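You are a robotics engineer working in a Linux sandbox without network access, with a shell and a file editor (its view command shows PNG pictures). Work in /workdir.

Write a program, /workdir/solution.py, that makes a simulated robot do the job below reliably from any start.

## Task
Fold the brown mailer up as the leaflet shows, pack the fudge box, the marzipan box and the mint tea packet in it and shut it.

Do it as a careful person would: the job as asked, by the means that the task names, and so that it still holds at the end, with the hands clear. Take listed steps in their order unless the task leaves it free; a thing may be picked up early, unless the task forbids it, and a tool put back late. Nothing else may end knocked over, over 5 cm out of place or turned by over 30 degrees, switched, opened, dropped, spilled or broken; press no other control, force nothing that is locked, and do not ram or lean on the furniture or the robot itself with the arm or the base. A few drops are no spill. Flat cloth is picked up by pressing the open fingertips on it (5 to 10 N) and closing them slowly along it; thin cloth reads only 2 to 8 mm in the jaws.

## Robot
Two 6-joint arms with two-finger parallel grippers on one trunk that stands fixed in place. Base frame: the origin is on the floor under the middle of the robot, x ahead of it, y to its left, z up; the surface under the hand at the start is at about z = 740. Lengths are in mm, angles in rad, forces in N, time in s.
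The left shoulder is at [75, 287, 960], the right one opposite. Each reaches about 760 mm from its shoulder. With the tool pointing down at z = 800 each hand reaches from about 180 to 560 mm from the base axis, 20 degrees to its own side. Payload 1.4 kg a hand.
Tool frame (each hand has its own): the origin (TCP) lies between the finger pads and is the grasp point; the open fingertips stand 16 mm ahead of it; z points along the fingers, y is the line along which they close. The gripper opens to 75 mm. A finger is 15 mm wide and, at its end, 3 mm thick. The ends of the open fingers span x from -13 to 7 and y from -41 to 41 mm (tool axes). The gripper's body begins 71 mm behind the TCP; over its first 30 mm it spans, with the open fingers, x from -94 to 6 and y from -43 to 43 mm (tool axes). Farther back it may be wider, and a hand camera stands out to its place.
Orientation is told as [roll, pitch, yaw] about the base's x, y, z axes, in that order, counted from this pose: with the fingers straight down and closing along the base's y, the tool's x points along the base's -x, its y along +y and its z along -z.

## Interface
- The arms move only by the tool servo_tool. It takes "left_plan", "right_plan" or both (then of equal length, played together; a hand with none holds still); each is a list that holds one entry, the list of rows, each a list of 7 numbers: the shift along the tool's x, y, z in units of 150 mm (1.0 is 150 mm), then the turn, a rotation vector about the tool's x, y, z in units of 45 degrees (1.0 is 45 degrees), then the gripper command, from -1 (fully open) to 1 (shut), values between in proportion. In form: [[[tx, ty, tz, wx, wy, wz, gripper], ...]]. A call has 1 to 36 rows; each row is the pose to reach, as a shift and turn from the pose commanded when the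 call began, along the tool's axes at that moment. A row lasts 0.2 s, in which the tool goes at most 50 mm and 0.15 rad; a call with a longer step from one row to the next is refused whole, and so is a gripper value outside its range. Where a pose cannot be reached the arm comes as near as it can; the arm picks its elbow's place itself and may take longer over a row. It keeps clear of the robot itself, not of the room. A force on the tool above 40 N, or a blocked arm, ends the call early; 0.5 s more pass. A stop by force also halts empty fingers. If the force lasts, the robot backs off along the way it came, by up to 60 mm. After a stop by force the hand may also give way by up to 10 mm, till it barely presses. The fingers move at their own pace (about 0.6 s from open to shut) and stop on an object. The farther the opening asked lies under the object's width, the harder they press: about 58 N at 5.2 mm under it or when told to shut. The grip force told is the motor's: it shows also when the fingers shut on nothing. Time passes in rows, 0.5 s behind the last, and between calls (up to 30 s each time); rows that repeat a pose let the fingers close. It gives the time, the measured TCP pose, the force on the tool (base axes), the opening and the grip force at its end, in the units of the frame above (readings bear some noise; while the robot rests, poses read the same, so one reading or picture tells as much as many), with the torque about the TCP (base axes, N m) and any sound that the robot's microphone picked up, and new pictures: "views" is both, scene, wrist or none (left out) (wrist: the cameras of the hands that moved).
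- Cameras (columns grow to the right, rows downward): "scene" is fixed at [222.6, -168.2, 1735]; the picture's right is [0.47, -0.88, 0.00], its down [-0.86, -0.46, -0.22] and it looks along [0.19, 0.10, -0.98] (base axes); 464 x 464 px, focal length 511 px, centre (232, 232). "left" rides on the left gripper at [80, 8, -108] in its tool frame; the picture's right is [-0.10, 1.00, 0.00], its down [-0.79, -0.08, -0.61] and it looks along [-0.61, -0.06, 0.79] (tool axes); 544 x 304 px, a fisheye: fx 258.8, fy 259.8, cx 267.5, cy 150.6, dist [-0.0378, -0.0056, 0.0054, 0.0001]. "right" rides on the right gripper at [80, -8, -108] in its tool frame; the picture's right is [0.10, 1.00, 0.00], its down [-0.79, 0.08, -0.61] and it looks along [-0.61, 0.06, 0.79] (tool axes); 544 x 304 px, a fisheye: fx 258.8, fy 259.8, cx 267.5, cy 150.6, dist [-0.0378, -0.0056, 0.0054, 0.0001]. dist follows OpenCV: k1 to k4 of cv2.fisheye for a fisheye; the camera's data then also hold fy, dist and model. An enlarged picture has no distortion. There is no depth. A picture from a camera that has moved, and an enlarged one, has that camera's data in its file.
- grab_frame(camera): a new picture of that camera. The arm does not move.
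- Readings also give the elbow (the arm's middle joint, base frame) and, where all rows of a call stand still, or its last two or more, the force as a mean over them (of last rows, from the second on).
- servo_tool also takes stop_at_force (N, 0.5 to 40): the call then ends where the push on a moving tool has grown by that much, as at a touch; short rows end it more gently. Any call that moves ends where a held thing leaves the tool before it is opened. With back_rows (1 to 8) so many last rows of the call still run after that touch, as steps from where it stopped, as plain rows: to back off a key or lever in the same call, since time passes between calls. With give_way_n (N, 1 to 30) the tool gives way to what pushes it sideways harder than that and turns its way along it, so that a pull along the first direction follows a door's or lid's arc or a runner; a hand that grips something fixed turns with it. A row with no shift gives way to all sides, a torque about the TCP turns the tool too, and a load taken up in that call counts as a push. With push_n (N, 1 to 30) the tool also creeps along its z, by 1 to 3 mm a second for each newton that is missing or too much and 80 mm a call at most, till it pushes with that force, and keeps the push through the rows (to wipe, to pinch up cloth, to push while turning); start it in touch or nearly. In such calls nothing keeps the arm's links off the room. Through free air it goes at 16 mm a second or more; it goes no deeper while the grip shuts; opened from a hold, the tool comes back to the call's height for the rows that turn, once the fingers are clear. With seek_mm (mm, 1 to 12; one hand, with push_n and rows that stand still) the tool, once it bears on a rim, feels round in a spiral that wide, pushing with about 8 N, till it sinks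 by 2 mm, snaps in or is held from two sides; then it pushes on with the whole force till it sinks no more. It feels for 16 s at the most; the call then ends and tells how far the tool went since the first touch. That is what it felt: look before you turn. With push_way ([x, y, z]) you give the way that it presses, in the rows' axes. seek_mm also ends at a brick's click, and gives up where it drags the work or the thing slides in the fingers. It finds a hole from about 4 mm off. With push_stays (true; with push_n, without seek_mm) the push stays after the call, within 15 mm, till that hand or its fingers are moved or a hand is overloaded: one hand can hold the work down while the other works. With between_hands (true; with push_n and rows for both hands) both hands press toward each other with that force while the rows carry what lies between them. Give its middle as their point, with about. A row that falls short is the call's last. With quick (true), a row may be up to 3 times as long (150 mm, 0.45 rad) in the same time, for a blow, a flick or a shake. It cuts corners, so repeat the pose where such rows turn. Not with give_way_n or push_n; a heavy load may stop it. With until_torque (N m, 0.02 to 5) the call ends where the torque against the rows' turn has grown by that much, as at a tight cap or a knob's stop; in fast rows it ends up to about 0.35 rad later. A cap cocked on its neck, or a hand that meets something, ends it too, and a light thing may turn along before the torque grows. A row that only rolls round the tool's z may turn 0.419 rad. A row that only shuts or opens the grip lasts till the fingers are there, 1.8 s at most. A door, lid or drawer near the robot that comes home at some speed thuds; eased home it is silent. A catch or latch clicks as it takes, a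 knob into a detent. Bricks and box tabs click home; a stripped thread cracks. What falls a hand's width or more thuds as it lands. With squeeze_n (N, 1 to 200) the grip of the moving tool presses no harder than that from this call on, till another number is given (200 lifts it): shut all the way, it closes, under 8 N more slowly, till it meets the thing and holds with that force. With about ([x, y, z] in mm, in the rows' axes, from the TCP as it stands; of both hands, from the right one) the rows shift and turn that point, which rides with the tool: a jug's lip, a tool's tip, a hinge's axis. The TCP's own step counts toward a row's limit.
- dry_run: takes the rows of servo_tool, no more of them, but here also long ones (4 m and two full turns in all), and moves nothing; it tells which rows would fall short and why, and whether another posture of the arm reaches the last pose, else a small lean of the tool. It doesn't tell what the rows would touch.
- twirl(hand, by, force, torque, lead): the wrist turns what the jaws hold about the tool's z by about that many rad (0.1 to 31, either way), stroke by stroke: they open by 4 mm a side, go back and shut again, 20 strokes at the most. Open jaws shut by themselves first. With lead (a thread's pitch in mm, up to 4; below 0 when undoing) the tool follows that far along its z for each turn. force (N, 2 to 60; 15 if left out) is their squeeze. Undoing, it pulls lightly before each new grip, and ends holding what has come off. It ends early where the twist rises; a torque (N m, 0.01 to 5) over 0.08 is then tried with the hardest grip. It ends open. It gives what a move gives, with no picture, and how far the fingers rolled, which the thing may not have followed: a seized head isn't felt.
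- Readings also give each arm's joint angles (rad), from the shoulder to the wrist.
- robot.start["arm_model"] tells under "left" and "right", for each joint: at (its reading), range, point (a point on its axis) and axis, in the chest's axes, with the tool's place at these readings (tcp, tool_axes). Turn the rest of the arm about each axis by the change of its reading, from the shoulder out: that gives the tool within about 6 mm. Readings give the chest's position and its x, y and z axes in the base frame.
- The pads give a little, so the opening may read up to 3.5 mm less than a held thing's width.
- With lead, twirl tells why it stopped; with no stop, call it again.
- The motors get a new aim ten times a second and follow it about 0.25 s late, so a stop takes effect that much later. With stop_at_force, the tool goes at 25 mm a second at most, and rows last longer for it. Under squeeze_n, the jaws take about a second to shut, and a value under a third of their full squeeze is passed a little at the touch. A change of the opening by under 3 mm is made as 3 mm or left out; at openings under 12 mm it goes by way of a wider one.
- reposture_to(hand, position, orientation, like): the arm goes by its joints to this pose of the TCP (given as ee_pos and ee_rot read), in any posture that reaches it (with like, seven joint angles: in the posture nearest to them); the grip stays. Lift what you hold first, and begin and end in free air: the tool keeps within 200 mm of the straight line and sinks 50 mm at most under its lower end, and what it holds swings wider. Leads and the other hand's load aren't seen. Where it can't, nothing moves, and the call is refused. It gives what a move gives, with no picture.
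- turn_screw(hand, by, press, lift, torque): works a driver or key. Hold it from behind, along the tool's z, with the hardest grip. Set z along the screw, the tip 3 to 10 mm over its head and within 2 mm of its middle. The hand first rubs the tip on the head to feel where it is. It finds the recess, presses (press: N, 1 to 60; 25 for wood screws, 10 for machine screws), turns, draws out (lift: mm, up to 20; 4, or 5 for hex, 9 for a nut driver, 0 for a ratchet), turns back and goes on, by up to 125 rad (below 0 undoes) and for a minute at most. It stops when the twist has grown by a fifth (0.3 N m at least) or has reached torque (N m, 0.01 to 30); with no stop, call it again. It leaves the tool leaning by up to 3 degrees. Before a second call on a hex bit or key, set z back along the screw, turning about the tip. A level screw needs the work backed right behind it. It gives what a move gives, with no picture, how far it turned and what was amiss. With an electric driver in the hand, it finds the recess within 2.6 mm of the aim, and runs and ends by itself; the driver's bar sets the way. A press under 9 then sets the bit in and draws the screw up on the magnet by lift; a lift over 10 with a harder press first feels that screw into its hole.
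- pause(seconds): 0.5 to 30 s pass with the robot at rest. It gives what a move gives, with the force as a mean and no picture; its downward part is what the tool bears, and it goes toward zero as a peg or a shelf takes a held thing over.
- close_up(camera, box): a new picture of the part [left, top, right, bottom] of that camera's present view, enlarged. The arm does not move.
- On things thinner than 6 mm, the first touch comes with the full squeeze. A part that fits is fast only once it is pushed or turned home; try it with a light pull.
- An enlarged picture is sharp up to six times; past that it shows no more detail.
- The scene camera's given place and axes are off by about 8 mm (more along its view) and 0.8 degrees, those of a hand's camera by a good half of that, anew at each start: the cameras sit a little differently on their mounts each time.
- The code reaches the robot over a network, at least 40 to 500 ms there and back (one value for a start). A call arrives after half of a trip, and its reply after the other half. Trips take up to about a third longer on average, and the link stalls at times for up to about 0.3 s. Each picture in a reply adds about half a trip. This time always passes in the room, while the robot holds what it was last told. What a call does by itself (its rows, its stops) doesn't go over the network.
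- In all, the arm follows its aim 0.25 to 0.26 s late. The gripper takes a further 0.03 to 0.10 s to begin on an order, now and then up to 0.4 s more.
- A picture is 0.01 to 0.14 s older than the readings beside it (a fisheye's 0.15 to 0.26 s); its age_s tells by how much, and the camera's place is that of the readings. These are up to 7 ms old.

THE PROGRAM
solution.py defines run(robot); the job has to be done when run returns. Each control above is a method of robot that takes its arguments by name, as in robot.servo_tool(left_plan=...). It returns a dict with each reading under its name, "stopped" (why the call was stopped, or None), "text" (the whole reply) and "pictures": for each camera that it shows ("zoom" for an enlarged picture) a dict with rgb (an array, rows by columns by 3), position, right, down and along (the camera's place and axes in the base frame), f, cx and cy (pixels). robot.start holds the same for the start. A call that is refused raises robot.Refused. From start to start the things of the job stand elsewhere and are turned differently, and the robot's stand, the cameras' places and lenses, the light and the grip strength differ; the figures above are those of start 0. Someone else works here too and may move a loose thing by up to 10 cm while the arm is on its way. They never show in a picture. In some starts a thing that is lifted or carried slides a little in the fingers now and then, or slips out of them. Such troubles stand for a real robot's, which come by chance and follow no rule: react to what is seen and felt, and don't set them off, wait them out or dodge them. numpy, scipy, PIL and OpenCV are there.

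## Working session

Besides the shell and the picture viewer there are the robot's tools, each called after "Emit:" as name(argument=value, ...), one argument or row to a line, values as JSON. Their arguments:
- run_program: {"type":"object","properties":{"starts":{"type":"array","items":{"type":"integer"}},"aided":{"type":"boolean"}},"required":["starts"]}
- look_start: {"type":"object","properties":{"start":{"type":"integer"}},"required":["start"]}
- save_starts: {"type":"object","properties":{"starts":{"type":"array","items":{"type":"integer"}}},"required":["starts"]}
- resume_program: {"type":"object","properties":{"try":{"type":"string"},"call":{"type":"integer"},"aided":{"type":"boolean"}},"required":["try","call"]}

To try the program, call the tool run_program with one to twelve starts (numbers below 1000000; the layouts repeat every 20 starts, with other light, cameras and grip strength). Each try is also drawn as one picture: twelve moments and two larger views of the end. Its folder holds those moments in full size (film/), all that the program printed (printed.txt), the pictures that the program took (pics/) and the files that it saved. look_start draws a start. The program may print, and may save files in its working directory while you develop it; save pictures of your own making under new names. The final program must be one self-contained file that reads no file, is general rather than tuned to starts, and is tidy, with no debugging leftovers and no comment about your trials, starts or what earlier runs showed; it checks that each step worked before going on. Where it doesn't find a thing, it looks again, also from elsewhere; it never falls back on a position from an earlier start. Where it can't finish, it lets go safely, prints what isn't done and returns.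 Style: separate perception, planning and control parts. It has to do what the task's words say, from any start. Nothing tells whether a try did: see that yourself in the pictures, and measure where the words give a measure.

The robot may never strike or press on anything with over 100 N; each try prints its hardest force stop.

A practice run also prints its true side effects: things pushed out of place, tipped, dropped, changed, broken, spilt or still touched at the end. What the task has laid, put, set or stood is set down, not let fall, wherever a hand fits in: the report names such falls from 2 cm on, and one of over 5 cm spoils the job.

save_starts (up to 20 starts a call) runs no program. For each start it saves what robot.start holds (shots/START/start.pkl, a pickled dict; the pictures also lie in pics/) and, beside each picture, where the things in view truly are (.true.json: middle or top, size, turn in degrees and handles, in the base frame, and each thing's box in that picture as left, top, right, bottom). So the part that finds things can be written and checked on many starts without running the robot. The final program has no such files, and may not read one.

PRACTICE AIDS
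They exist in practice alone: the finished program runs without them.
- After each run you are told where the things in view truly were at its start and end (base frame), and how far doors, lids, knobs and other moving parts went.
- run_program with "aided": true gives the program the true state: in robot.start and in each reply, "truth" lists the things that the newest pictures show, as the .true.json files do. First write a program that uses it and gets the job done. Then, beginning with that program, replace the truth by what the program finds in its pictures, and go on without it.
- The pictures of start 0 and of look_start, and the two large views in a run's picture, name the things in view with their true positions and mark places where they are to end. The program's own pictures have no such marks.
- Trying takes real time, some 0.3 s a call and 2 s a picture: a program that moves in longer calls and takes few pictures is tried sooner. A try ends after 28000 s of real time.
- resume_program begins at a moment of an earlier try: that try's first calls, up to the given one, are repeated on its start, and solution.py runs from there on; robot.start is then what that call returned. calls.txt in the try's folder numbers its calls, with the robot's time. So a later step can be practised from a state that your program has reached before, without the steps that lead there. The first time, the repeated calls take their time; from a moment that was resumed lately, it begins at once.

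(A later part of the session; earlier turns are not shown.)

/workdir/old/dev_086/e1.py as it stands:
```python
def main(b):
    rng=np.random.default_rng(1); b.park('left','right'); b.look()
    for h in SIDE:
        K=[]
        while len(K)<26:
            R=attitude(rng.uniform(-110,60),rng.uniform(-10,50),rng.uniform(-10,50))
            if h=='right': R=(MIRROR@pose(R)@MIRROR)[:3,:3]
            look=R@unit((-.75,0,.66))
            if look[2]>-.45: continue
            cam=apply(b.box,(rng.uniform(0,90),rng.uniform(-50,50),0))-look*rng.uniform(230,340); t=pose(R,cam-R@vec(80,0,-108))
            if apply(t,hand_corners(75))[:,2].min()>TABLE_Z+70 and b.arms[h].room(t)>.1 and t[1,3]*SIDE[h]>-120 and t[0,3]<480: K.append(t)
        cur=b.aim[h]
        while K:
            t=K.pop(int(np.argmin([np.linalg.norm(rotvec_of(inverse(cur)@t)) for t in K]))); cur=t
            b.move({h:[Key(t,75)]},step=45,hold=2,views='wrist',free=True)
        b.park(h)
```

```bash
cd /workdir; cat dev/exp.py dev/e1.py; cat src/e_sight.py
```

```text
import pickle,glob,traceback,time,copy
np.set_printoptions(precision=1,suppress=True,linewidth=200)
LOG=open('log.txt','w')
def log(*a): LOG.write(' '.join(map(str,a))+'\n'); LOG.flush()
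def tname(n): return n.replace('brown mailer ','').replace('outer wall','outer').replace('inner wall','inner').replace('wall top','top').replace('lid wing','wing').replace('tuck flap','flap').replace(' wall','')
def abbr(n): return n.replace('left ','L').replace('right ','R').replace('front ear','fe').replace('back ear','be').replace('outer','out').replace('inner','in')
class Spy:
    """Wraps the robot: logs every call with the truth."""
    def __init__(s,robot): s.r=robot; s.start=robot.start; s.Refused=robot.Refused; s.job=None; s.ang={}; s.tbox=None; s.tilt=0; s.items={}; s.shown={}; s.n=0; s.truth(robot.start)
    def truth(s,r):
        o=[]
        for t in r.get('truth',[]):
            if t['name']=='brown mailer':
                s.tbox=on_table(*t['centre'][:2],t['yaw']+90); s.tilt=t['tilt']; m='M%s%.0f'%(vec(*t['centre'][:2]),t['yaw']+90)+(' t%d'%t['tilt'] if t['tilt'] else '')
                if m!=s.shown.get('M'): o.append(m); s.shown['M']=m
            elif 'now' in t and 'mailer' in t['name']:
                n=tname(t['name']); s.ang[n]=t['now']
                if abs(t['now']-s.shown.get(n,0))>1.5: o.append('%s=%.0f'%(abbr(n),t['now'])); s.shown[n]=t['now']
            elif t['name'] in ITEMS: s.items[t['name']]=t
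        return ' '.join(sorted(o))
    def __getattr__(s,name):
        def f(**k):
            if WATCH and name=='servo_tool' and s.job.stage in WATCH: k['views']='wrist'
            r=getattr(s.r,name)(**k); s.n+=1; j=s.job; t='#%.1f '%r['clock']
            if name!='grab_frame':
                j.control.reading=r; Q=j.frame[:3,:3].T
                for h in SIDE:
                    if h+'_plan' in k: t+='%s%s F%s w%.0f '%(h[0].upper(),apply(inverse(j.frame)@j.control.tool(h),TIP).round(),(Q@j.control.force(h)).round(),r[h+'_width'])
            ex={k[:26]:str(v)[:70] for k,v in r.items() if k=='heard' or 'out of' in k}
            log(t,(r['stopped'] or '').replace('the force on the tool passed its ','').replace('stopped in ','')[:60],s.truth(r),ex or ''); return r
        return f
JOINT=False; WATCH=(); FIX=False; FIRST=0; LAST=99
class Dev(Job):
    MEMORY=('packed','home','locked')
    def __init__(s,robot):
        s.spy=Spy(robot); s.spy.job=s; Job.__init__(s,s.spy); s.stage=-1; s.states=[]; s.data=[]; s.sg=0
    def move(s,plans,**k):
        for h,keys in plans.items():
            c=s.control; A=c.arms[h]
            m=min([A.room(A.loaded(c.errors[h].read_pose(q.t),q.force,q.at,q.moment)) for q in keys if np.linalg.norm(q.force)>1]+[1])
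            if m<REACH_MARGIN: log('EASED',h[0],'%.2f'%m,traceback.extract_stack()[-4].name,traceback.extract_stack()[-4].lineno)
        try: return Job.move(s,plans,**k)
        finally:
            for h in plans if JOINT else ():
                c=s.control; A=c.arms[h]; key=plans[h][-1]; q=lambda t: A.solve(t)[0]; rd=c.errors[h].read_pose(key.t); cm=c.command(h,key)
                log('   want',apply(inverse(s.frame)@key.t,TIP).round(),'room %.2f'%A.room(cm),'lean %.0f/%.0f'%tuple(np.degrees(np.arcsin(t[0,2])) for t in (c.tool(h),key.t)))
    def dump(s):
        r=s.control.reading; S=s.sight; b=S.belief
        s.states.append(dict(clock=r['clock'],pos={h:vec(*r[h+'_ee_pos']) for h in SIDE},stage=s.stage,aim=dict(s.control.aim),opening=dict(s.control.opening),frame=s.frame,resting=set(s.resting),
            belief=(b.errors,b.box,b.angles,b.covariance),items=dict(S.items),casts=S.casts,mounts=S.mounts,ang=dict(s.spy.ang),extra={k:copy.deepcopy(getattr(s,k)) for k in getattr(s,'MEMORY',())}))
        pickle.dump(s.states,open('state3.pkl','wb'))
    def restore(s):
        r=s.spy.start; c=[]
        for f in sorted(glob.glob('/workdir/runs/*/state3.pkl'))[::-1][:150]:
            for st in pickle.load(open(f,'rb')): c.append((abs(st['clock']-r['clock'])*.3+sum(abs(vec(*r[h+'_ee_pos'])-st['pos'][h]).sum() for h in SIDE),-len(c),st,f))
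        d,_,st,f=min(c,key=lambda x:(round(x[0],1),-x[1])); log('resume',round(d,1),f[14:28],'stage',st['stage'])
        s.control.aim=dict(st['aim']); s.control.opening=dict(st['opening']); s.frame=st['frame']; s.resting=st['resting']; S=s.sight
        S.adopt(Belief(*st['belief'])); S.items=st['items']; S.casts=st['casts']; S.mounts=st['mounts']; s.spy.ang={**st['ang'],**s.spy.ang}; s.spy.shown=dict(s.spy.ang)
        for k,v in st['extra'].items(): setattr(s,k,v)
        return st['stage']
    def shots(s,hands):
        out=Job.shots(s,hands)
        for sh in out: s.keep(sh)
        return out
    def keep(s,sh):
        p={k:v for k,v in s.control.picture(sh.hand).items() if k!='rgb'} if sh.hand in s.control.reading.get('pictures',{}) else None
        if p: sh.raw=(sh.hand,p,cv2.imencode('.png',sh.view.rgb)[1],sh.read)
    def compare(s):
        b=s.sight.belief; T=s.spy
        if T.tbox is None: return ''
        A={**T.ang,'base':T.tilt}; o=''
        if T.tilt<3: o='d%s%.1f'%((b.box[:2,3]-T.tbox[:2,3]).round(),yaw_of(b.box)-yaw_of(T.tbox))
        return o+' '+' '.join('%s:%.0f/%.0f'%(abbr(n),b.angles[n],A[n]) for n in A if abs(b.angles[n]-A[n])>3.5 and n not in s.locked)
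    def record(s,kind,shots,priors):
        s.data.append(dict(kind=kind,stage=s.stage,clock=s.control.reading['clock'],shots=[getattr(sh,'raw',None) for sh in shots],priors=[(p.errors,p.box,p.angles,p.covariance) for p in priors],ang={**s.spy.ang,'base':s.spy.tilt},tbox=s.spy.tbox,items=dict(s.spy.items)))
    def survey(s,outcomes=({},),measure=(),*a,**k):
        n=[]; S=s.sight; ranked=Sight.ranked
        def spy(shots,priors): n[:]=[shots,priors]; return ranked(S,shots,priors)
        S.ranked=spy
        try: Job.survey(s,outcomes,measure,*a,**k)
        finally:
            if n: s.record('survey',*n)
        b=S.belief; log('SURVEY n%d sh%.2f'%(len(n[0]),b.share),' '.join('%s=%.0f~%.1f'%(abbr(m),b.angles[m],b.doubt(m)) for m in measure),s.compare())
        if FIX and s.spy.tbox is not None:
            A={**s.spy.ang,'base':s.spy.tilt if s.spy.tilt>3 else 0}; bad={m:A[m] for m in A if abs(A[m]-b.angles[m])>7}
            if bad: log('FIXED',[abbr(m) for m in bad]); S.adopt(n[1][0].assuming(A,1,slide=10).searched(n[0]).fitted(n[0])); s.follow_belief()
        s.dump()
    def glance(s,hands,*a,**k):
        S=s.sight; n=[]; h=hands[0]; pre=inverse(s.frame)@s.control.tool(h)
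        def spy(shots,prior): n[:]=[shots,[prior],Sight.refine(S,shots,prior)]; return n[2]
        S.refine=spy
        try: Job.glance(s,hands,*a,**k)
        finally:
            del S.refine; s.record('glance',*n[:2]); post=inverse(s.frame)@s.control.tool(h)
            log('  glance sh%.2f/%d'%(n[2].share,n[2].support),(apply(post,TIP)-apply(pre,TIP)).round(),s.compare())
    def calibrate(s):
        Job.calibrate(s); log('CAL',[len(s.sight.mounts[h]) for h in SIDE],s.sight.belief.share.round(2),s.compare(),list(s.sight.items),s.sight.belief.errors); s.dump()
    def fetch(s,name,h,c):
        t=s.spy.items.get(name); p=c.route[0]
        if t: log('fetch',name[:4],(p[:2,3]-t['centre'][:2]).round(),'%.0f'%wrap(yaw_of(p)-t['yaw'],180),'at',p[:2,3].round(),'yaw %.0f merit %.2f'%(yaw_of(p),c.merit),'pitch %.0f'%np.degrees(np.arcsin(c.grip[0,2])),'to',c.route[-1][:2,3].round())
        return Job.fetch(s,name,h,c)
    def is_shut(s):
        r=Job.is_shut(s); log('shut?',r,'%.1f~%.1f sh%.2f'%(s.angles['lid'],s.sight.belief.doubt('lid'),s.sight.belief.share),s.spy.ang.get('lid')); return r
    def is_packed(s,name):
        n=name in s.packed or name in s.sight.items; r=Job.is_packed(s,name); t=s.spy.items.get(name)
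        if not n: log('packed?',name[:4],r and vec(*s.packed[name]),t and s.spy.tbox is not None and (apply(inverse(s.spy.tbox),t['centre']).round(),'%.0f'%wrap(t['yaw']-yaw_of(s.spy.tbox),180),t.get('tilt')))
        return r
def print(*a): log('!!',*a)
def run(robot):
    j=Dev(robot); t0=time.process_time()
    try:
        first=j.restore() if robot.start['clock']>0.5 else 0
        main(j,first)
    except Exception: log('!!',traceback.format_exc()[-300:])
    log('END stage',j.stage,'cpu %d'%(time.process_time()-t0),'calls',j.spy.n,{abbr(k):round(v) for k,v in j.spy.ang.items()})
    pickle.dump(dict(data=j.data,casts=j.sight.casts,mounts=j.sight.mounts,start={k:v for k,v in robot.start.items() if k!='pictures'}),open('data3.pkl','wb'))
def steps(j,first,last=99):
    for i,(name,f) in enumerate(j.steps()):
        if first<=i<=last and not(i==0 and j.sight.belief): j.stage=i; log('== %d'%i,name); f()
FIX=False; WATCH=tuple(range(1,15))
def main(j,first): steps(j,first)


# ---------------------------------------------------------------- perception: the items

def block_outline(frame, size, view):
    """The outline of a block that stands on a frame's origin, in a camera's axes."""
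    eye = inverse(frame)[:3, 3] - UP * size[2] / 2
    places, directions = [np.zeros((0, 3))], [np.zeros((0, 3))]
    for a, b, c in ((0, 1, 2), (1, 2, 0), (2, 0, 1)):
        for sign_a, sign_b in ((1, 1), (1, -1), (-1, 1), (-1, -1)):
            if (eye[a] * sign_a > size[a] / 2) != (eye[b] * sign_b > size[b] / 2):
                ends = np.zeros((2, 3))
                ends[:, a], ends[:, b], ends[:, c] = sign_a, sign_b, (-1, 1)
                points, along = polyline((ends + UP) * size / 2, 3)
                places.append(points)
                directions.append(along)
    points = apply(frame, np.vstack(places))
    outward, extent = across(points, np.vstack(directions) @ frame[:3, :3].T)
    outward *= np.sign(((points - apply(frame, UP * size[2] / 2)) * outward).sum(1))[:, None]
    shown = view.shows(view.pixels(points))
    return Outline(points[shown], outward[shown], rigid_slopes(points, outward, frame)[shown], 6 * extent[shown])


def item_blobs(name, view, camera, floor):
    """Rough poses of the patches that have an item's colour and no more than about its size."""
    length, width, height = ITEMS[name]
    mask = cv2.morphologyEx((view.items[name] > 0.5).astype(np.uint8), cv2.MORPH_CLOSE, np.ones((5, 5), np.uint8))
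    for contour in cv2.findContours(mask, cv2.RETR_EXTERNAL, cv2.CHAIN_APPROX_NONE)[0]:
        rays = view.rays(contour[:, 0].astype(float)) @ camera[:3, :3].T
        if len(rays) < 30 or rays[:, 2].max() > -0.25:
            continue
        spots = (camera[:3, 3] + rays * (floor + 0.6 * height - camera[2, 3]) / rays[:, 2:])[:, :2].astype(np.float32)
        centre, sides, yaw = cv2.minAreaRect(spots)
        if 0.3 * length * width < cv2.contourArea(spots) and max(sides) < length + 35 and min(sides) < width + 35:
            for quarter in (0, 90):
                yield shift(*centre, floor) @ turn(UP, yaw + quarter)


def find_item(name, view, camera, floor=TABLE_Z):
    """The pose of an item in a view and how well it fits; None if it does not show clearly."""
    closed = cv2.morphologyEx(view.items[name], cv2.MORPH_CLOSE, np.ones((7, 7), np.uint8))
    looks = Looks(view, closed, view.dark * (1 - closed), [view.red, view.yellow])
    found = []
    for guess in item_blobs(name, view, camera, floor):
        place = inverse(camera) @ guess
        fit = Fit([looks], lambda x: [block_outline(place @ twist(x), ITEMS[name], view)],
                  np.diag(vec(8, 8, 1, 0.2, 0.2, 12) ** 2))
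        if fit.share > 0.6 and np.diag(fit.covariance)[[0, 1, 5]].max() < 6:
            found.append((fit.share, guess @ twist(fit.x * (1, 1, 0, 0, 0, 1))))
    return max(found, key=lambda pair: pair[0], default=None)


# ---------------------------------------------------------------- perception: what is believed

ARM_DOUBT = vec(1.5, 1.5, 1.5, 2.2, 2.2, 2.5, 0.4, 0.4, 0.7, 0.5, 5, 8, 5)
ARM_SAG = vec(0, 0, 0, 0, 0, 0, 0, 0, 0.8, 1.4, 0, 0, 0)
PICTURE_DOUBT = vec(0.8, 0.8, 0.5, 0.25, 0.25, 0.25)
ARM_STATE = {"left": np.s_[0:13], "right": np.s_[13:26]}
BOX_STATE, ANGLE_STATE = np.s_[26:32], np.s_[32:49]
STATES = 49
GOOD_SHARE, SURE_SHARE = 0.7, 0.85


class ArmError:
    """How a hand truly lies off its reading: joint offsets, joints that sag under its weight, and a shift."""

    def __init__(self, arm, hand):
        self.arm, self.values = arm, ARM_SAG
        self.middle = self.joint_slopes(pose(FINGERS_DOWN, (360, 80 * SIDE[hand], 800)))[:3]

    def joint_slopes(self, t):
        """The tool's twist about its TCP for each joint parameter."""
        _, points, axes = self.arm.forward(self.arm.solve(t)[0])
        levers = np.cross(axes, apply(t, (-20, 0, -110)) - points) @ -UP / 100
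        turns = np.hstack([np.eye(6), np.diag(levers)[:, 1:5]])
        return np.vstack([np.radians(np.cross(axes, t[:3, 3] - points)).T, axes.T]) @ turns

    def slopes(self, t):
        slopes = self.joint_slopes(t)
        slopes[:3] -= self.middle
        return np.hstack([slopes, np.eye(6, 3)])

    def true_pose(self, read):
        return twist(self.slopes(read) @ self.values, read[:3, 3]) @ read

    def read_pose(self, true):
        read = true
        for _ in range(2):
            read = read @ inverse(self.true_pose(read)) @ true
        return read


class Shot:
    """A hand's picture, with the pose that the hand read and its camera's place on it."""

    def __init__(self, hand, view, read, mount, error):
        self.hand, self.view, self.read, self.mount = hand, view, read, mount
        self.slopes = error.slopes(read)
        self.looks = Looks(view, view.card, view.cover, [view.red, view.yellow])

    def camera(self, errors, noise=0.0):
        return twist(self.slopes @ errors[ARM_STATE[self.hand]] + noise, self.read[:3, 3]) @ self.read @ self.mount


class Belief:
    """The arms' errors, the mailer's place and its crease angles, with their covariance."""

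    def __init__(self, errors, box, angles, covariance):
        self.errors, self.box, self.angles, self.covariance = errors, box, angles, covariance
        self.share = self.support = self.against = self.score = 0.0

    @staticmethod
    def at_start(box):
        doubts = np.r_[ARM_DOUBT, ARM_DOUBT, 1, 1, 0.3, 0.15, 0.15, 1, np.full(len(NAMES), 0.2)]
        return Belief(np.r_[ARM_SAG, ARM_SAG], box, dict.fromkeys(NAMES, 0.0), np.diag(doubts ** 2))

    def assuming(self, angles=(), doubt=8.0, box=None, slide=0.0):
        """The belief after a change: some creases at new angles, and the mailer moved, give or take a slide."""
        added = np.zeros(STATES)
        added[BOX_STATE] = vec(1, 1, 0, 0, 0, 0.4) * slide
        added[ANGLE_STATE] = [doubt * (name in angles and (name != "base" or angles[name] > 0)) for name in NAMES]
        return Belief(self.errors, self.box if box is None else box, {**self.angles, **dict(angles)},
                      self.covariance + np.diag(added ** 2))

    def knowing(self, angles):
        """The belief with some creases at angles that are beyond doubt."""
        free = np.ones(STATES)
        free[ANGLE_STATE] = [name not in angles for name in NAMES]
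        covariance = self.covariance * np.outer(free, free) + np.diag(1 - free) * 0.2
        return Belief(self.errors, self.box, {**self.angles, **angles}, covariance)

    def rocked(self):
        """The belief that the mailer has rocked from its base onto its back wall, or the other way."""
        return self.assuming({"base": 0 if self.angles["base"] > 5 else self.angles["back"], "back": self.angles["back"]})

    def doubt(self, crease):
        return np.sqrt(np.diag(self.covariance)[ANGLE_STATE][NAMES.index(crease)])

    def overlap(self, shots):
        """A function that tells, for a pose of the mailer, how well its silhouette covers the card in the pictures."""
        polygons = Shape(np.eye(4), [self.angles[name] for name in NAMES]).polygons()
        cameras = [(shot.view, inverse(shot.camera(self.errors))) for shot in shots]
        return lambda box: sum(view.card_within([apply(eye @ box, p) for p in polygons]) for view, eye in cameras)

    def searched(self, shots, step=48.0):
        """The belief with the mailer slid, in ever smaller steps, to where its silhouette fits best."""
        overlap = self.overlap(shots)
        best = overlap(self.box), self.box
        while step > 2:
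            moves = [shift(s * step * way) for way in (X, Y) for s in (1, -1)] + [turn(UP, s * step / 3) for s in (1, -1)]
            tried = max(((overlap(best[1] @ move), best[1] @ move) for move in moves), key=lambda pair: pair[0])
            best, step = (tried, step) if tried[0] > best[0] else (best, step / 2)
        return self.assuming(box=best[1], slide=8)

    def fitted(self, shots):
        """The belief refined by pictures; its share and score tell how well they agree with it."""
        angles = np.array([self.angles[name] for name in NAMES])
        noises = [np.s_[STATES + 6 * k:STATES + 6 * k + 6] for k in range(len(shots))]

        def outline(x, shot, noise):
            eye = inverse(shot.camera(self.errors + x[:BOX_STATE.start], x[noise]))
            found = Shape(eye @ self.box @ twist(x[BOX_STATE]), angles + x[ANGLE_STATE]).outline(shot.view)
            by_hand = -rigid_slopes(found.points, found.outward, eye @ shift(shot.read[:3, 3]))
            slopes = np.zeros((len(by_hand), len(x)))
            slopes[:, BOX_STATE.start:STATES], slopes[:, noise] = found.slopes, by_hand
            slopes[:, ARM_STATE[shot.hand]] = by_hand @ shot.slopes
            found.slopes = slopes
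            return found

        prior = np.diag(np.r_[np.zeros(STATES), np.tile(PICTURE_DOUBT, len(shots)) ** 2])
        prior[:STATES, :STATES] = self.covariance
        fit = Fit([shot.looks for shot in shots], lambda x: [outline(x, *pair) for pair in zip(shots, noises)], prior)
        after = Belief(self.errors + fit.x[:BOX_STATE.start], self.box @ twist(fit.x[BOX_STATE]),
                       dict(zip(NAMES, angles + fit.x[ANGLE_STATE])), fit.covariance[:STATES, :STATES])
        after.share, after.support, after.against, after.fit = fit.share, fit.support, fit.against, fit
        after.score = fit.support - fit.against + after.overlap(shots)(after.box) / 8
        return after


class Sight:
    """Keeps the belief up to date from the hands' pictures."""

    def __init__(self, errors):
        self.errors, self.belief, self.items = errors, None, {}
        self.casts, self.mounts = {hand: [] for hand in SIDE}, {hand: [] for hand in SIDE}

    def learn_camera(self, hand, picture, read, width):
        """Notes a camera's colour cast and its place on the hand."""
        cast = colour_cast(picture["rgb"])
        self.casts[hand] += [] if cast is None else [cast]
        mount = find_mount(self.view(hand, picture), read, width)
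        self.mounts[hand] += [] if mount is None else [mount]

    def view(self, hand, picture):
        return View(picture, np.median(self.casts[hand] or [(0, 0)], axis=0))

    def shot(self, hand, picture, read):
        view = self.view(hand, picture)
        mounts = self.mounts[hand] or [inverse(read) @ view.pose]
        mount = pose(Rotation.from_matrix([m[:3, :3] for m in mounts]).mean().as_matrix(), np.median(mounts, axis=0)[:3, 3])
        return Shot(hand, view, read, mount, self.errors[hand])

    def adopt(self, belief):
        self.belief = belief
        for hand, error in self.errors.items():
            error.values = belief.errors[ARM_STATE[hand]]

    def find_blank(self, shots):
        """Looks for the flat blank anywhere before the robot; tells whether it was found."""
        guesses = [Belief.at_start(on_table(360, 0, yaw)).searched(shots, 96) for yaw in (-40, 0, 40)]
        best = max((guess.assuming(slide=15).fitted(shots) for guess in guesses), key=lambda belief: belief.score)
        if best.share > GOOD_SHARE and best.support > 40:
            self.adopt(best)
        return self.belief is best

    def refine(self, shots, prior):
        """Adopts the fit of a belief to pictures if they agree with it, and returns the fit."""
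        fitted = prior.fitted(shots)
        if fitted.share > GOOD_SHARE:
            self.adopt(fitted)
        return fitted

    def ranked(self, shots, priors):
        """The fits of rival beliefs, the best first; the mailer is sought farther off if none fits well."""
        fits = [prior.fitted(shots) for prior in priors]
        if max(fit.share for fit in fits) < SURE_SHARE:
            priors = priors + [prior.rocked() for prior in priors if 10 < prior.angles["back"] < 70]
            fits += [prior.searched(shots).fitted(shots) for prior in priors]
        return sorted(fits, key=lambda fit: -fit.score)

    def spot_items(self, shots, names, floor=TABLE_Z):
        """Notes where the named items show in the pictures; tells whether all of them did."""
        complete = True
        for name in names:
            found = [find_item(name, shot.view, shot.camera(self.belief.errors), floor) for shot in shots]
            if any(found):
                self.items[name] = max(filter(None, found), key=lambda pair: pair[0])[1]
            complete &= any(found)
        return complete

    def span_in_tray(self, name, shot):
        """How far across the tray an item reaches that lies in it; None if it is not seen to lie there."""
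        eye = inverse(self.belief.box) @ shot.camera(self.belief.errors)
        mask = cv2.morphologyEx((shot.view.items[name] > 0.5).astype(np.uint8), cv2.MORPH_OPEN, np.ones((3, 3), np.uint8))
        rays = shot.view.rays(np.argwhere(mask)[:, ::-1].astype(float)) @ eye[:3, :3].T
        spots = eye[:3, 3] + rays * (CARD + ITEMS[name][2] - eye[2, 3]) / rays[:, 2:]
        inside, about = ((abs(spots[:, :2]) < (BASE_U + margin, BASE_V + margin)).all(1) for margin in (0, 40))
        if inside.sum() > max(300, 0.9 * about.sum()):
            return tuple(np.percentile(spots[inside, 1], (1, 99)))
        return None
```

```bash
cd /workdir; ./lg 106_start7 130 1-1; ./lg 106_start3 150 8-8
```

```text
--- 106_start7
== 1 make room
7 L[65 256 173] F[-7 0 -3] w75 R[61 -257 174] F[-5 0 -1] w75
8 L[143 190 155] F[-8 2 -1] w75 R[146 -190 155] F[-2 -1 1] w75
9 L[-33 211 172] F[8 -2 0] w75 R[-39 -213 175] F[-1 1 0] w75
10 R[-1 1 69] F[1 0 2] w75
 glance sh0.98/62 [1 -3 1] d[0 8]-0.2
11 R[-2 0 12] F[-3 -4 2] w75
12 R[-2 -1 5] F[-3 -3 12] w75
13 R[-2 -1 5] F[-4 -4 10] w75
14 R[-42 11 6] F[7 2 10] w75 M[343 -63]-5
15 R[-1 1 66] F[3 2 -3] w75
16 L[-42 211 173] F[5 0 1] w75 R[-38 -214 174] F[5 0 1] w75
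S@16 n2 sh0.98 d[0 5]-0.0
17 R[-1 1 73] F[-1 1 3] w75
 glance sh0.98/62 [-1 -2 0] d[0 7]-0.7
18 R[0 3 11] F[0 -1 2] w75
19 R[-2 2 5] F[1 -1 14] w75
20 R[-1 3 6] F[2 0 10] w75
21 R[3 -1 6] F[-4 -1 11] w75 M[344 -64]-5
22 R[-1 3 62] F[1 1 -4] w75
23 L[-42 212 173] F[3 -2 0] w75 R[-38 -213 173] F[5 0 0] w75
S@23 n2 sh0.98 d[-1 6]0.3
24 R[-1 1 72] F[1 0 1] w75
 glance sh0.98/62 [0 -1 0] d[-1 7]-0.3
25 R[-1 3 14] F[-1 0 3] w75
26 R[-2 1 6] F[-1 -4 12] w75
27 R[-2 1 6] F[-2 -3 10] w75
28 R[2 -2 6] F[-4 -2 9] w75
29 R[-1 2 63] F[0 0 -3] w75
30 L[-42 212 173] F[2 -1 0] w75 R[-39 -212 172] F[2 0 0] w75
S@30 n2 sh0.98 d[-1 6]0.4
31 R[-1 2 69] F[1 0 3] w75
 glance sh0.98/62 [0 -2 0] d[0 7]-0.1
32 R[-2 1 13] F[0 1 3] w75
33 R[-1 -1 6] F[-3 -3 10] w75
34 R[-2 0 6] F[0 -2 11] w75
35 R[0 -5 6] F[0 3 11] w75 M[344 -65]-5
36 R[-2 0 64] F[1 0 -2] w75
37 L[-41 212 173] F[2 0 1] w75 R[-40 -213 173] F[4 0 0] w75
S@37 n2 sh0.98 d[0 6]0.7
38 R[-2 0 72] F[0 1 1] w75
 glance sh0.98/62 [-1 -1 0] d[1 7]0.1
39 R[-1 1 12] F[-1 -1 3] w75
40 R[-2 0 6] F[-3 -4 12] w75
41 R[-2 1 6] F[-1 -1 10] w75
42 R[-4 -3 6] F[-5 -1 10] w75 M[345 -66]-4
43 R[-2 3 63] F[1 0 -3] w75
44 L[-41 212 173] F[0 0 0] w75 R[-38 -213 171] F[5 0 1] w75
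S@44 n2 sh0.98 d[-1 7]-0.2
!! blank square", lambda: self.lies_at(goal), lambda: self.slide_blank(goal))
 ~~~~~~~~~~~~^^^^^^^^^^^^^^^^^^^^^^^^^^^^^^^^^^^^^^^^^^^^^^^^^^^^^^^^^^^^^^^^^^^^^^^^^^^^^^^^^^^^^^^^
 File "solution.py", line 1484, in achieve
 raise Unfinished(what)
<run_path>.Unfinished: sliding the blank square
END stage 1 cpu 5 calls 44 {'Lfe': 0, 'Rin': 0, 'Rtop': 0, 'Rout': 0, 'Rfe': 0, 'front': 0, 'Lout': 0, 'Ltop': 0, 'Rbe': 0, 'Lin':
--- 106_start3
== 8 roll the first side wall
140 R[62 -92 95] F[2 2 1] w30
 glance sh0.90/67 [-2 -3 0] d[0 2]0.3
141 R[65 -89 43] F[-9 -8 0] w30
142 R[65 -90 43] F[5 2 2] w2 M[370 122]0 Rbe=88
143 R[26 -98 24] F[-3 -2 28] w2 M[369 122]0 Rbe=89 back=76
144 L[27 246 20] F[-1 0 2] w0
145 R[30 -106 26] F[-5 1 28] w2 M[371 122]-1 t6 Rbe=87 Rout=6 back=71
146 L[27 212 16] F[5 4 -4] w0 M[373 123]-2 t6
147 R[33 -95 28] F[-4 -3 25] w2 Lin=4 Lout=8 Ltop=5 M[375 125]-1 Rout=1
148 L[0 85 75] F[1 6 -1] w60 Lbe=98 Lfe=112 Lin=12 Lout=92 Ltop=26 M[365 117]6 Rbe=94
149 L[61 71 59] F[-15 4 29] w27 Lbe=104 Lfe=131 Lin=60 Ltop=44 M[401 116]-9 Rbe=85 back=75
150 L[67 83 63] F[0 4 15] w0 Lbe=102 Lfe=128 Lin=30 Ltop=30
151 L[64 87 59] F[3 3 12] w0 Lbe=101 Lfe=122 Ltop=33
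152 L[62 91 50] F[-2 5 21] w0 Lbe=103 Lfe=127 Ltop=45
153 L[61 93 46] F[0 6 23] w0 Lbe=106 Lfe=140 Lout=94
154 L[61 93 45] F[-4 6 28] w0 Lbe=111 Lfe=147
155 L[57 92 38] F[3 8 21] w0 Lbe=152 Lfe=143 Lout=101 Ltop=42
156 L[57 92 37] F[-6 9 36] w0 Lfe=140
157 L[55 90 44] F[5 2 7] w0 Lbe=150 Lfe=131 Ltop=39 M[398 115]-7
158 L[-13 85 97] F[5 0 -3] w30 Lbe=90 Lfe=86 Lin=32 Lout=79 Ltop=30 M[383 109]1 Rbe=93
159 R[-18 -97 93] F[3 6 -1] w30 Rbe=89 front=68
160 L[-44 212 170] F[-5 -3 -1] w74 R[-38 -211 172] F[-5 -2 -2] w75 Lin=30 Lout=58 Ltop=27 M[383 105]2
S@160 n2 sh0.72 Lout=56~1.3 d[-5 0]0.3 Ltop:39/27 front:84/68 Lin:19/30 back:35/76
161 R[59 -93 95] F[-3 -3 1] w30 back=36
 glance sh0.96/71 [-4 -2 0] d[-1 3]0.3 Ltop:39/27 front:84/68 Lin:19/30
162 R[59 -92 44] F[-3 -3 1] w30
163 R[59 -92 44] F[-9 -7 1] w2 M[384 107]1 Rbe=86
164 R[15 -99 16] F[-6 -1 23] w2 M[385 107]1 back=92
165 L[26 248 19] F[-1 -1 2] w0
166 R[14 -105 15] F[-4 0 23] w2 M[385 106]1 t8 Rout=8 Rwing=-2 lid=-2
167 L[27 212 15] F[4 3 -4] w0
168 R[15 -99 16] F[-4 -2 22] w2 M[385 107]1 Rbe=84 Rout=0
169 L[0 85 74] F[-1 3 4] w60 Lin=37 Lout=79 Ltop=34 Lwing=-3
170 L[41 66 52] F[-8 7 9] w32 row 16 (left hand): limit at 46 N (the readings are from aft Lbe=100 Lfe=92 Lin=108 Lout=91 Ltop=22 M[410 95]-8 Rbe=81
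!! rolling the left wall: stopped in row 16 (left hand): the force on the tool passed its limit at 46 N (the readings are from after the stop); the co
171 L[-19 72 90] F[4 -1 -2] w56 Lfe=86 Lin=56 Lout=58 Ltop=27 M[406 100]-7
172 R[-21 -106 72] F[4 5 -2] w26 Lbe=90 M[405 100]-7
173 L[-42 214 172] F[-5 -1 -1] w75 R[-40 -213 175] F[-5 -2 -1] w75
S@173 n2 sh0.75 Lout=57~1.2 d[-4 0]0.2 Ltop:42/27 front:83/69 Lin:44/56 back:43/92 Rbe:87/81
174 L[-71 54 75] F[-1 0 2] w36 back=45
 glance sh0.66/52 [0 0 0] d[-4 0]0.2 Ltop:42/27 front:83/69 Lin:44/56 Rbe:87/81
175 L[-65 28 27] F[-1 1 3] w36
176 L[-64 28 26] F[2 1 3] w2 M[402 100]-7 front=83
177 L[-59 26 26] F[5 0 0] w2 M[371 116]-2 back=42 front=82
178 L[-60 26 26] F[4 2 5] w2 M[371 117]-2
179 L[-61 27 27] F[3 0 0] w2 M[369 118]-1
180 L[-67 62 86] F[0 -2 -4] w34
181 L[-38 209 174] F[-5 -2 -1] w75 R[-43 -214 173] F[5 1 0] w75
S@181 n2 sh0.93 Lout=57~1.0 d[-2 1]0.4 Ltop:42/27 Lin:43/56 Rbe:85/81
182 R[56 -96 96] F[-10 -8 -1] w30
 glance sh0.94/77 [0 -1 0] d[-2 2]0.6 Ltop:41/27 Lin:43/56 Rbe:84/81
183 R[53 -95 46] F[0 0 3] w30
184 R[53 -94 45] F[-5 -6 2] w2 M[368 117]0 Rbe=85
185 R[11 -97 16] F[6 -1 27] w2 M[368 116]0 Rbe=90 back=89
186 L[26 247 21] F[-5 -3 2] w0
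187 R[13 -104 16] F[-4 2 22] w2 M[368 115]0 t7 Rbe=88 Rfe=78 Rout=7 back=92 lid=-6
188 L[28 214 18] F[5 5 -4] w0
189 R[13 -96 17] F[-1 -3 22] w2 M[369 118]0 Rout=1
190 L[0 87 76] F[2 2 -2] w60 Lout=78 Lwing=-1
191 L[-3 80 47] F[-4 0 4] w34 row 8 (left hand): the held thing left the tool; the command Lfe=90 Lin=94 Lout=90 Ltop=38
192 L[10 87 16] F[-17 3 33] w22 R[13 -98 17] F[2 -2 21] w2 Lin=115 Ltop=55 M[373 118]-2
193 L[12 90 17] F[-8 0 10] w8 Lin=118 Ltop=62 M[375 118]-3 Rbe=86
194 L[12 91 17] F[-7 -1 8] w9
195 L[13 90 16] F[-8 2 7] w9 row 5 (left hand): limit at 46 N (the readings are from afte M[375 117]-3
!! rolling the left wall: stopped in row 5 (left hand): the force on the tool passed its limit at 46 N (the readings are from after the stop); the com
196 L[-27 90 68] F[1 0 -2] w33 Lfe=87 Lin=79 Lout=78 Ltop=38 M[372 118]-1 Rbe=88
197 R[-22 -95 75] F[2 5 -2] w26
198 L[-45 213 171] F[-4 -2 -2] w75 R[-39 -213 174] F[-6 -2 -1] w75 Lbe=87 Lin=69 Lout=58 Ltop=33 M[370 117]0
S@198 n2 sh0.91 Lout=58~1.3 d[-4 0]-0.2 Ltop:51/33 Lin:49/69 back:46/91 lid:0/-7
199 R[45 -98 96] F[-9 -8 0] w30 back=47 lid=0
 glance sh0.93/78 [-3 -3 0] d[-1 3]-0.1 Ltop:49/33 Lin:51/69
200 R[49 -95 44] F[1 -1 2] w30
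201 R[49 -93 44] F[-8 -7 1] w2 M[370 116]0 Rbe=86
202 R[11 -98 15] F[4 0 27] w2 M[369 116]0 Rbe=88 back=92
203 L[20 246 20] F[0 2 5] w39
204 R[14 -105 17] F[-3 2 24] w2 M[370 116]0 t7 Rbe=87 Rout=7 back=90 lid=-6
205 L[30 212 15] F[0 0 -2] w0
206 R[16 -96 18] F[-3 -3 23] w2 M[371 118]1 Rout=1
207 L[4 86 73] F[0 2 3] w60 Lbe=89 Lout=78
208 L[20 90 15] F[-18 4 32] w24 Lbe=92 Lfe=90 Lin=111 Lout=90 Ltop=62 M[382 118]-4 Rbe=84 Rwing=-5
209 L[22 90 17] F[-16 7 17] w14 Lbe=90 Lin=114 Ltop=66 M[383 118]-5
210 L[22 92 17] F[-8 3 16] w14
211 L[23 91 17] F[-7 2 8] w13 row 4 (left hand): limit at 46 N (the readings are from afte M[384 118]-5
!! rolling the left wall: stopped in row 4 (left hand): the force on the tool passed its limit at 46 N (the readings are from after the stop); the com
212 L[-22 91 69] F[4 0 -1] w37 Lfe=87 Lin=75 Lout=79 Ltop=40 M[382 119]-3
213 R[-16 -97 76] F[4 6 -1] w26 Rwing=-1
214 L[-43 212 168] F[-4 -2 -2] w75 R[-39 -213 175] F[-6 -2 -2] w75 Lbe=86 Lin=67 Lout=58 Ltop=35 M[381 118]-3
S@214 n2 sh0.90 Lout=58~1.1 d[-3 0]-0.1 Ltop:49/35 Lin:51/67 back:46/91 lid:0/-6
!! ^^^^^^^^^^^^^^^^^^^^^^^^^^^^^^^^^^^^^^^^^^^
 lambda: self.side_outcomes(hand), [f"{hand} outer"])
 ^^^^^^^^^^^^^^^^^^^^^^^^^^^^^^^^^^^^^^^^^^^^^^^^^^^^
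 File "solution.py", line 1484, in achieve
 raise Unfinished(what)
<run_path>.Unfinished: rolling the left wall
END stage 8 cpu 30 calls 214 {'Lfe': 86, 'Lout': 58, 'Ltop': 35, 'Rin': 0, 'Rfe': 77, 'front': 83, 'Rtop': 0, 'Lin': 67, 'Rout': 0, 'Lbe': 86, 'back':
```

```bash
cd /workdir; ls runs | tail -30 | tr '\n' ' '; ./lg 090 150 | head -70
```

```text
082_start5 083_start5 084_start5 085_start5 086_start12 086_start15 087_start5 088_start5 089_start5 090_start5 091_start5 092_start5 093_start5 094_start5 095_start5 096_start5 097_start1 097_start3 097_start7 098_start3 099_start3 100_start3 101_start3 102_start3 103_start3 104_start3 105_start3 106_start1 106_start3 106_start7 --- 090_start5
resume 0.5 089_start5/sta stage 7
== 7 fold the right front ear
== 8 roll the right wall
128 L[81 93 92] F[-10 4 -2] w30 M[372 25]0
 glance sh0.93/69 [-1 -1 0] d[0 -3]0.3
129 L[68 91 44] F[-10 3 0] w30
130 L[68 91 44] F[-9 4 1] w2
131 L[51 91 46] F[7 -3 -2] w2 Lbe=90 M[365 28]-1 back=43
132 L[23 94 29] F[-6 3 24] w2 M[368 27]0 back=82
133 L[17 95 23] F[-2 -2 17] w2 back=92 lid=-2
134 L[14 95 20] F[-2 1 22] w2
135 L[14 95 20] F[-1 1 22] w2
136 R[30 -247 19] F[0 -1 3] w0
137 L[16 101 22] F[-5 0 23] w2 Lout=8 M[369 28]0 t7 back=87
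138 R[28 -213 17] F[4 -1 -4] w0 M[369 27]0 t7
139 L[17 93 24] F[-4 4 24] w2 Lout=1 M[369 26]0 Rin=4 Rout=8 Rtop=4
140 R[3 -87 78] F[0 -4 5] w60 M[368 27]-1 Rbe=93 Rin=12 Rout=90 Rtop=28
141 R[18 -85 22] F[-13 -4 18] w25 Lbe=87 M[374 24]3 Rbe=90 Rfe=90 Rin=74 Rtop=88
142 R[22 -90 22] F[-8 -8 8] w9 Lwing=-1 M[376 25]4 Rin=108 Rtop=73
143 R[22 -91 22] F[-8 -4 9] w9
144 R[22 -92 18] F[-9 -2 27] w10 Rin=97 Rtop=83 {'heard': 'click, click'}
145 R[23 -92 19] F[-13 -8 18] w9
146 R[-40 -90 76] F[0 0 -4] w30 M[377 24]4 Rin=95 front=88
147 L[-30 90 97] F[3 -2 -2] w30
148 L[-40 212 173] F[-6 0 -2] w75 R[-39 -211 173] F[-7 0 -1] w74
S@148 n2 sh0.92 Rout=91~1.6 d[-4 -2]-0.8
== 9 roll the left wall
149 R[18 -89 90] F[0 0 3] w40
 glance sh0.93/73 [-1 1 0] d[-3 -4]-0.8
150 R[24 -86 18] F[-2 0 7] w40 M[381 27]4 Rin=94 Rtop=86
151 R[26 -86 19] F[-4 -2 7] w9 M[383 29]3 lid=0
152 L[29 248 21] F[-1 0 3] w0 M[382 29]3
153 R[21 -93 13] F[-3 0 24] w9 M[383 28]3 t9
154 L[27 213 18] F[4 2 -3] w0
155 R[22 -86 15] F[-5 -2 24] w9 Lin=5 Lout=10 Ltop=5 M[383 29]3 t1
156 L[2 85 79] F[-1 3 3] w60 Lbe=90 Lin=12 Lout=90 Ltop=37 M[382 29]4
157 L[16 87 21] F[-14 5 22] w26 Lin=64 Ltop=96 M[387 27]2 Rtop=88
158 L[19 93 22] F[-8 5 14] w9 Lfe=90 Lin=107 Ltop=73 M[388 26]1
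159 L[20 94 22] F[-9 1 11] w9
160 L[21 93 16] F[-9 5 15] w9 Lin=101 Ltop=80 {'heard': 'click, click'}
161 L[22 93 17] F[-5 3 6] w9
162 L[-43 91 77] F[1 -1 -3] w30 M[385 28]3 back=89
163 R[-38 -88 73] F[3 3 -3] w30 M[383 23]3 Rin=92
164 L[-39 211 173] F[-4 0 -1] w74 R[-39 -211 172] F[-6 0 -1] w75
S@164 n2 sh0.90 Lout=94~1.5 d[-3 -3]-0.2 Rin:97/92 Rtop:79/88 Lout:94/90
FIXED ['Rtop']
END stage 9 cpu 2 calls 37 {'Rin': 92, 'Rfe': 90, 'Rtop': 88, 'Rout': 90, 'Rbe': 90, 'front': 89, 'Lin': 99, 'Lfe': 90, 'Ltop': 80, 'Lout': 90, 'Lbe':
```

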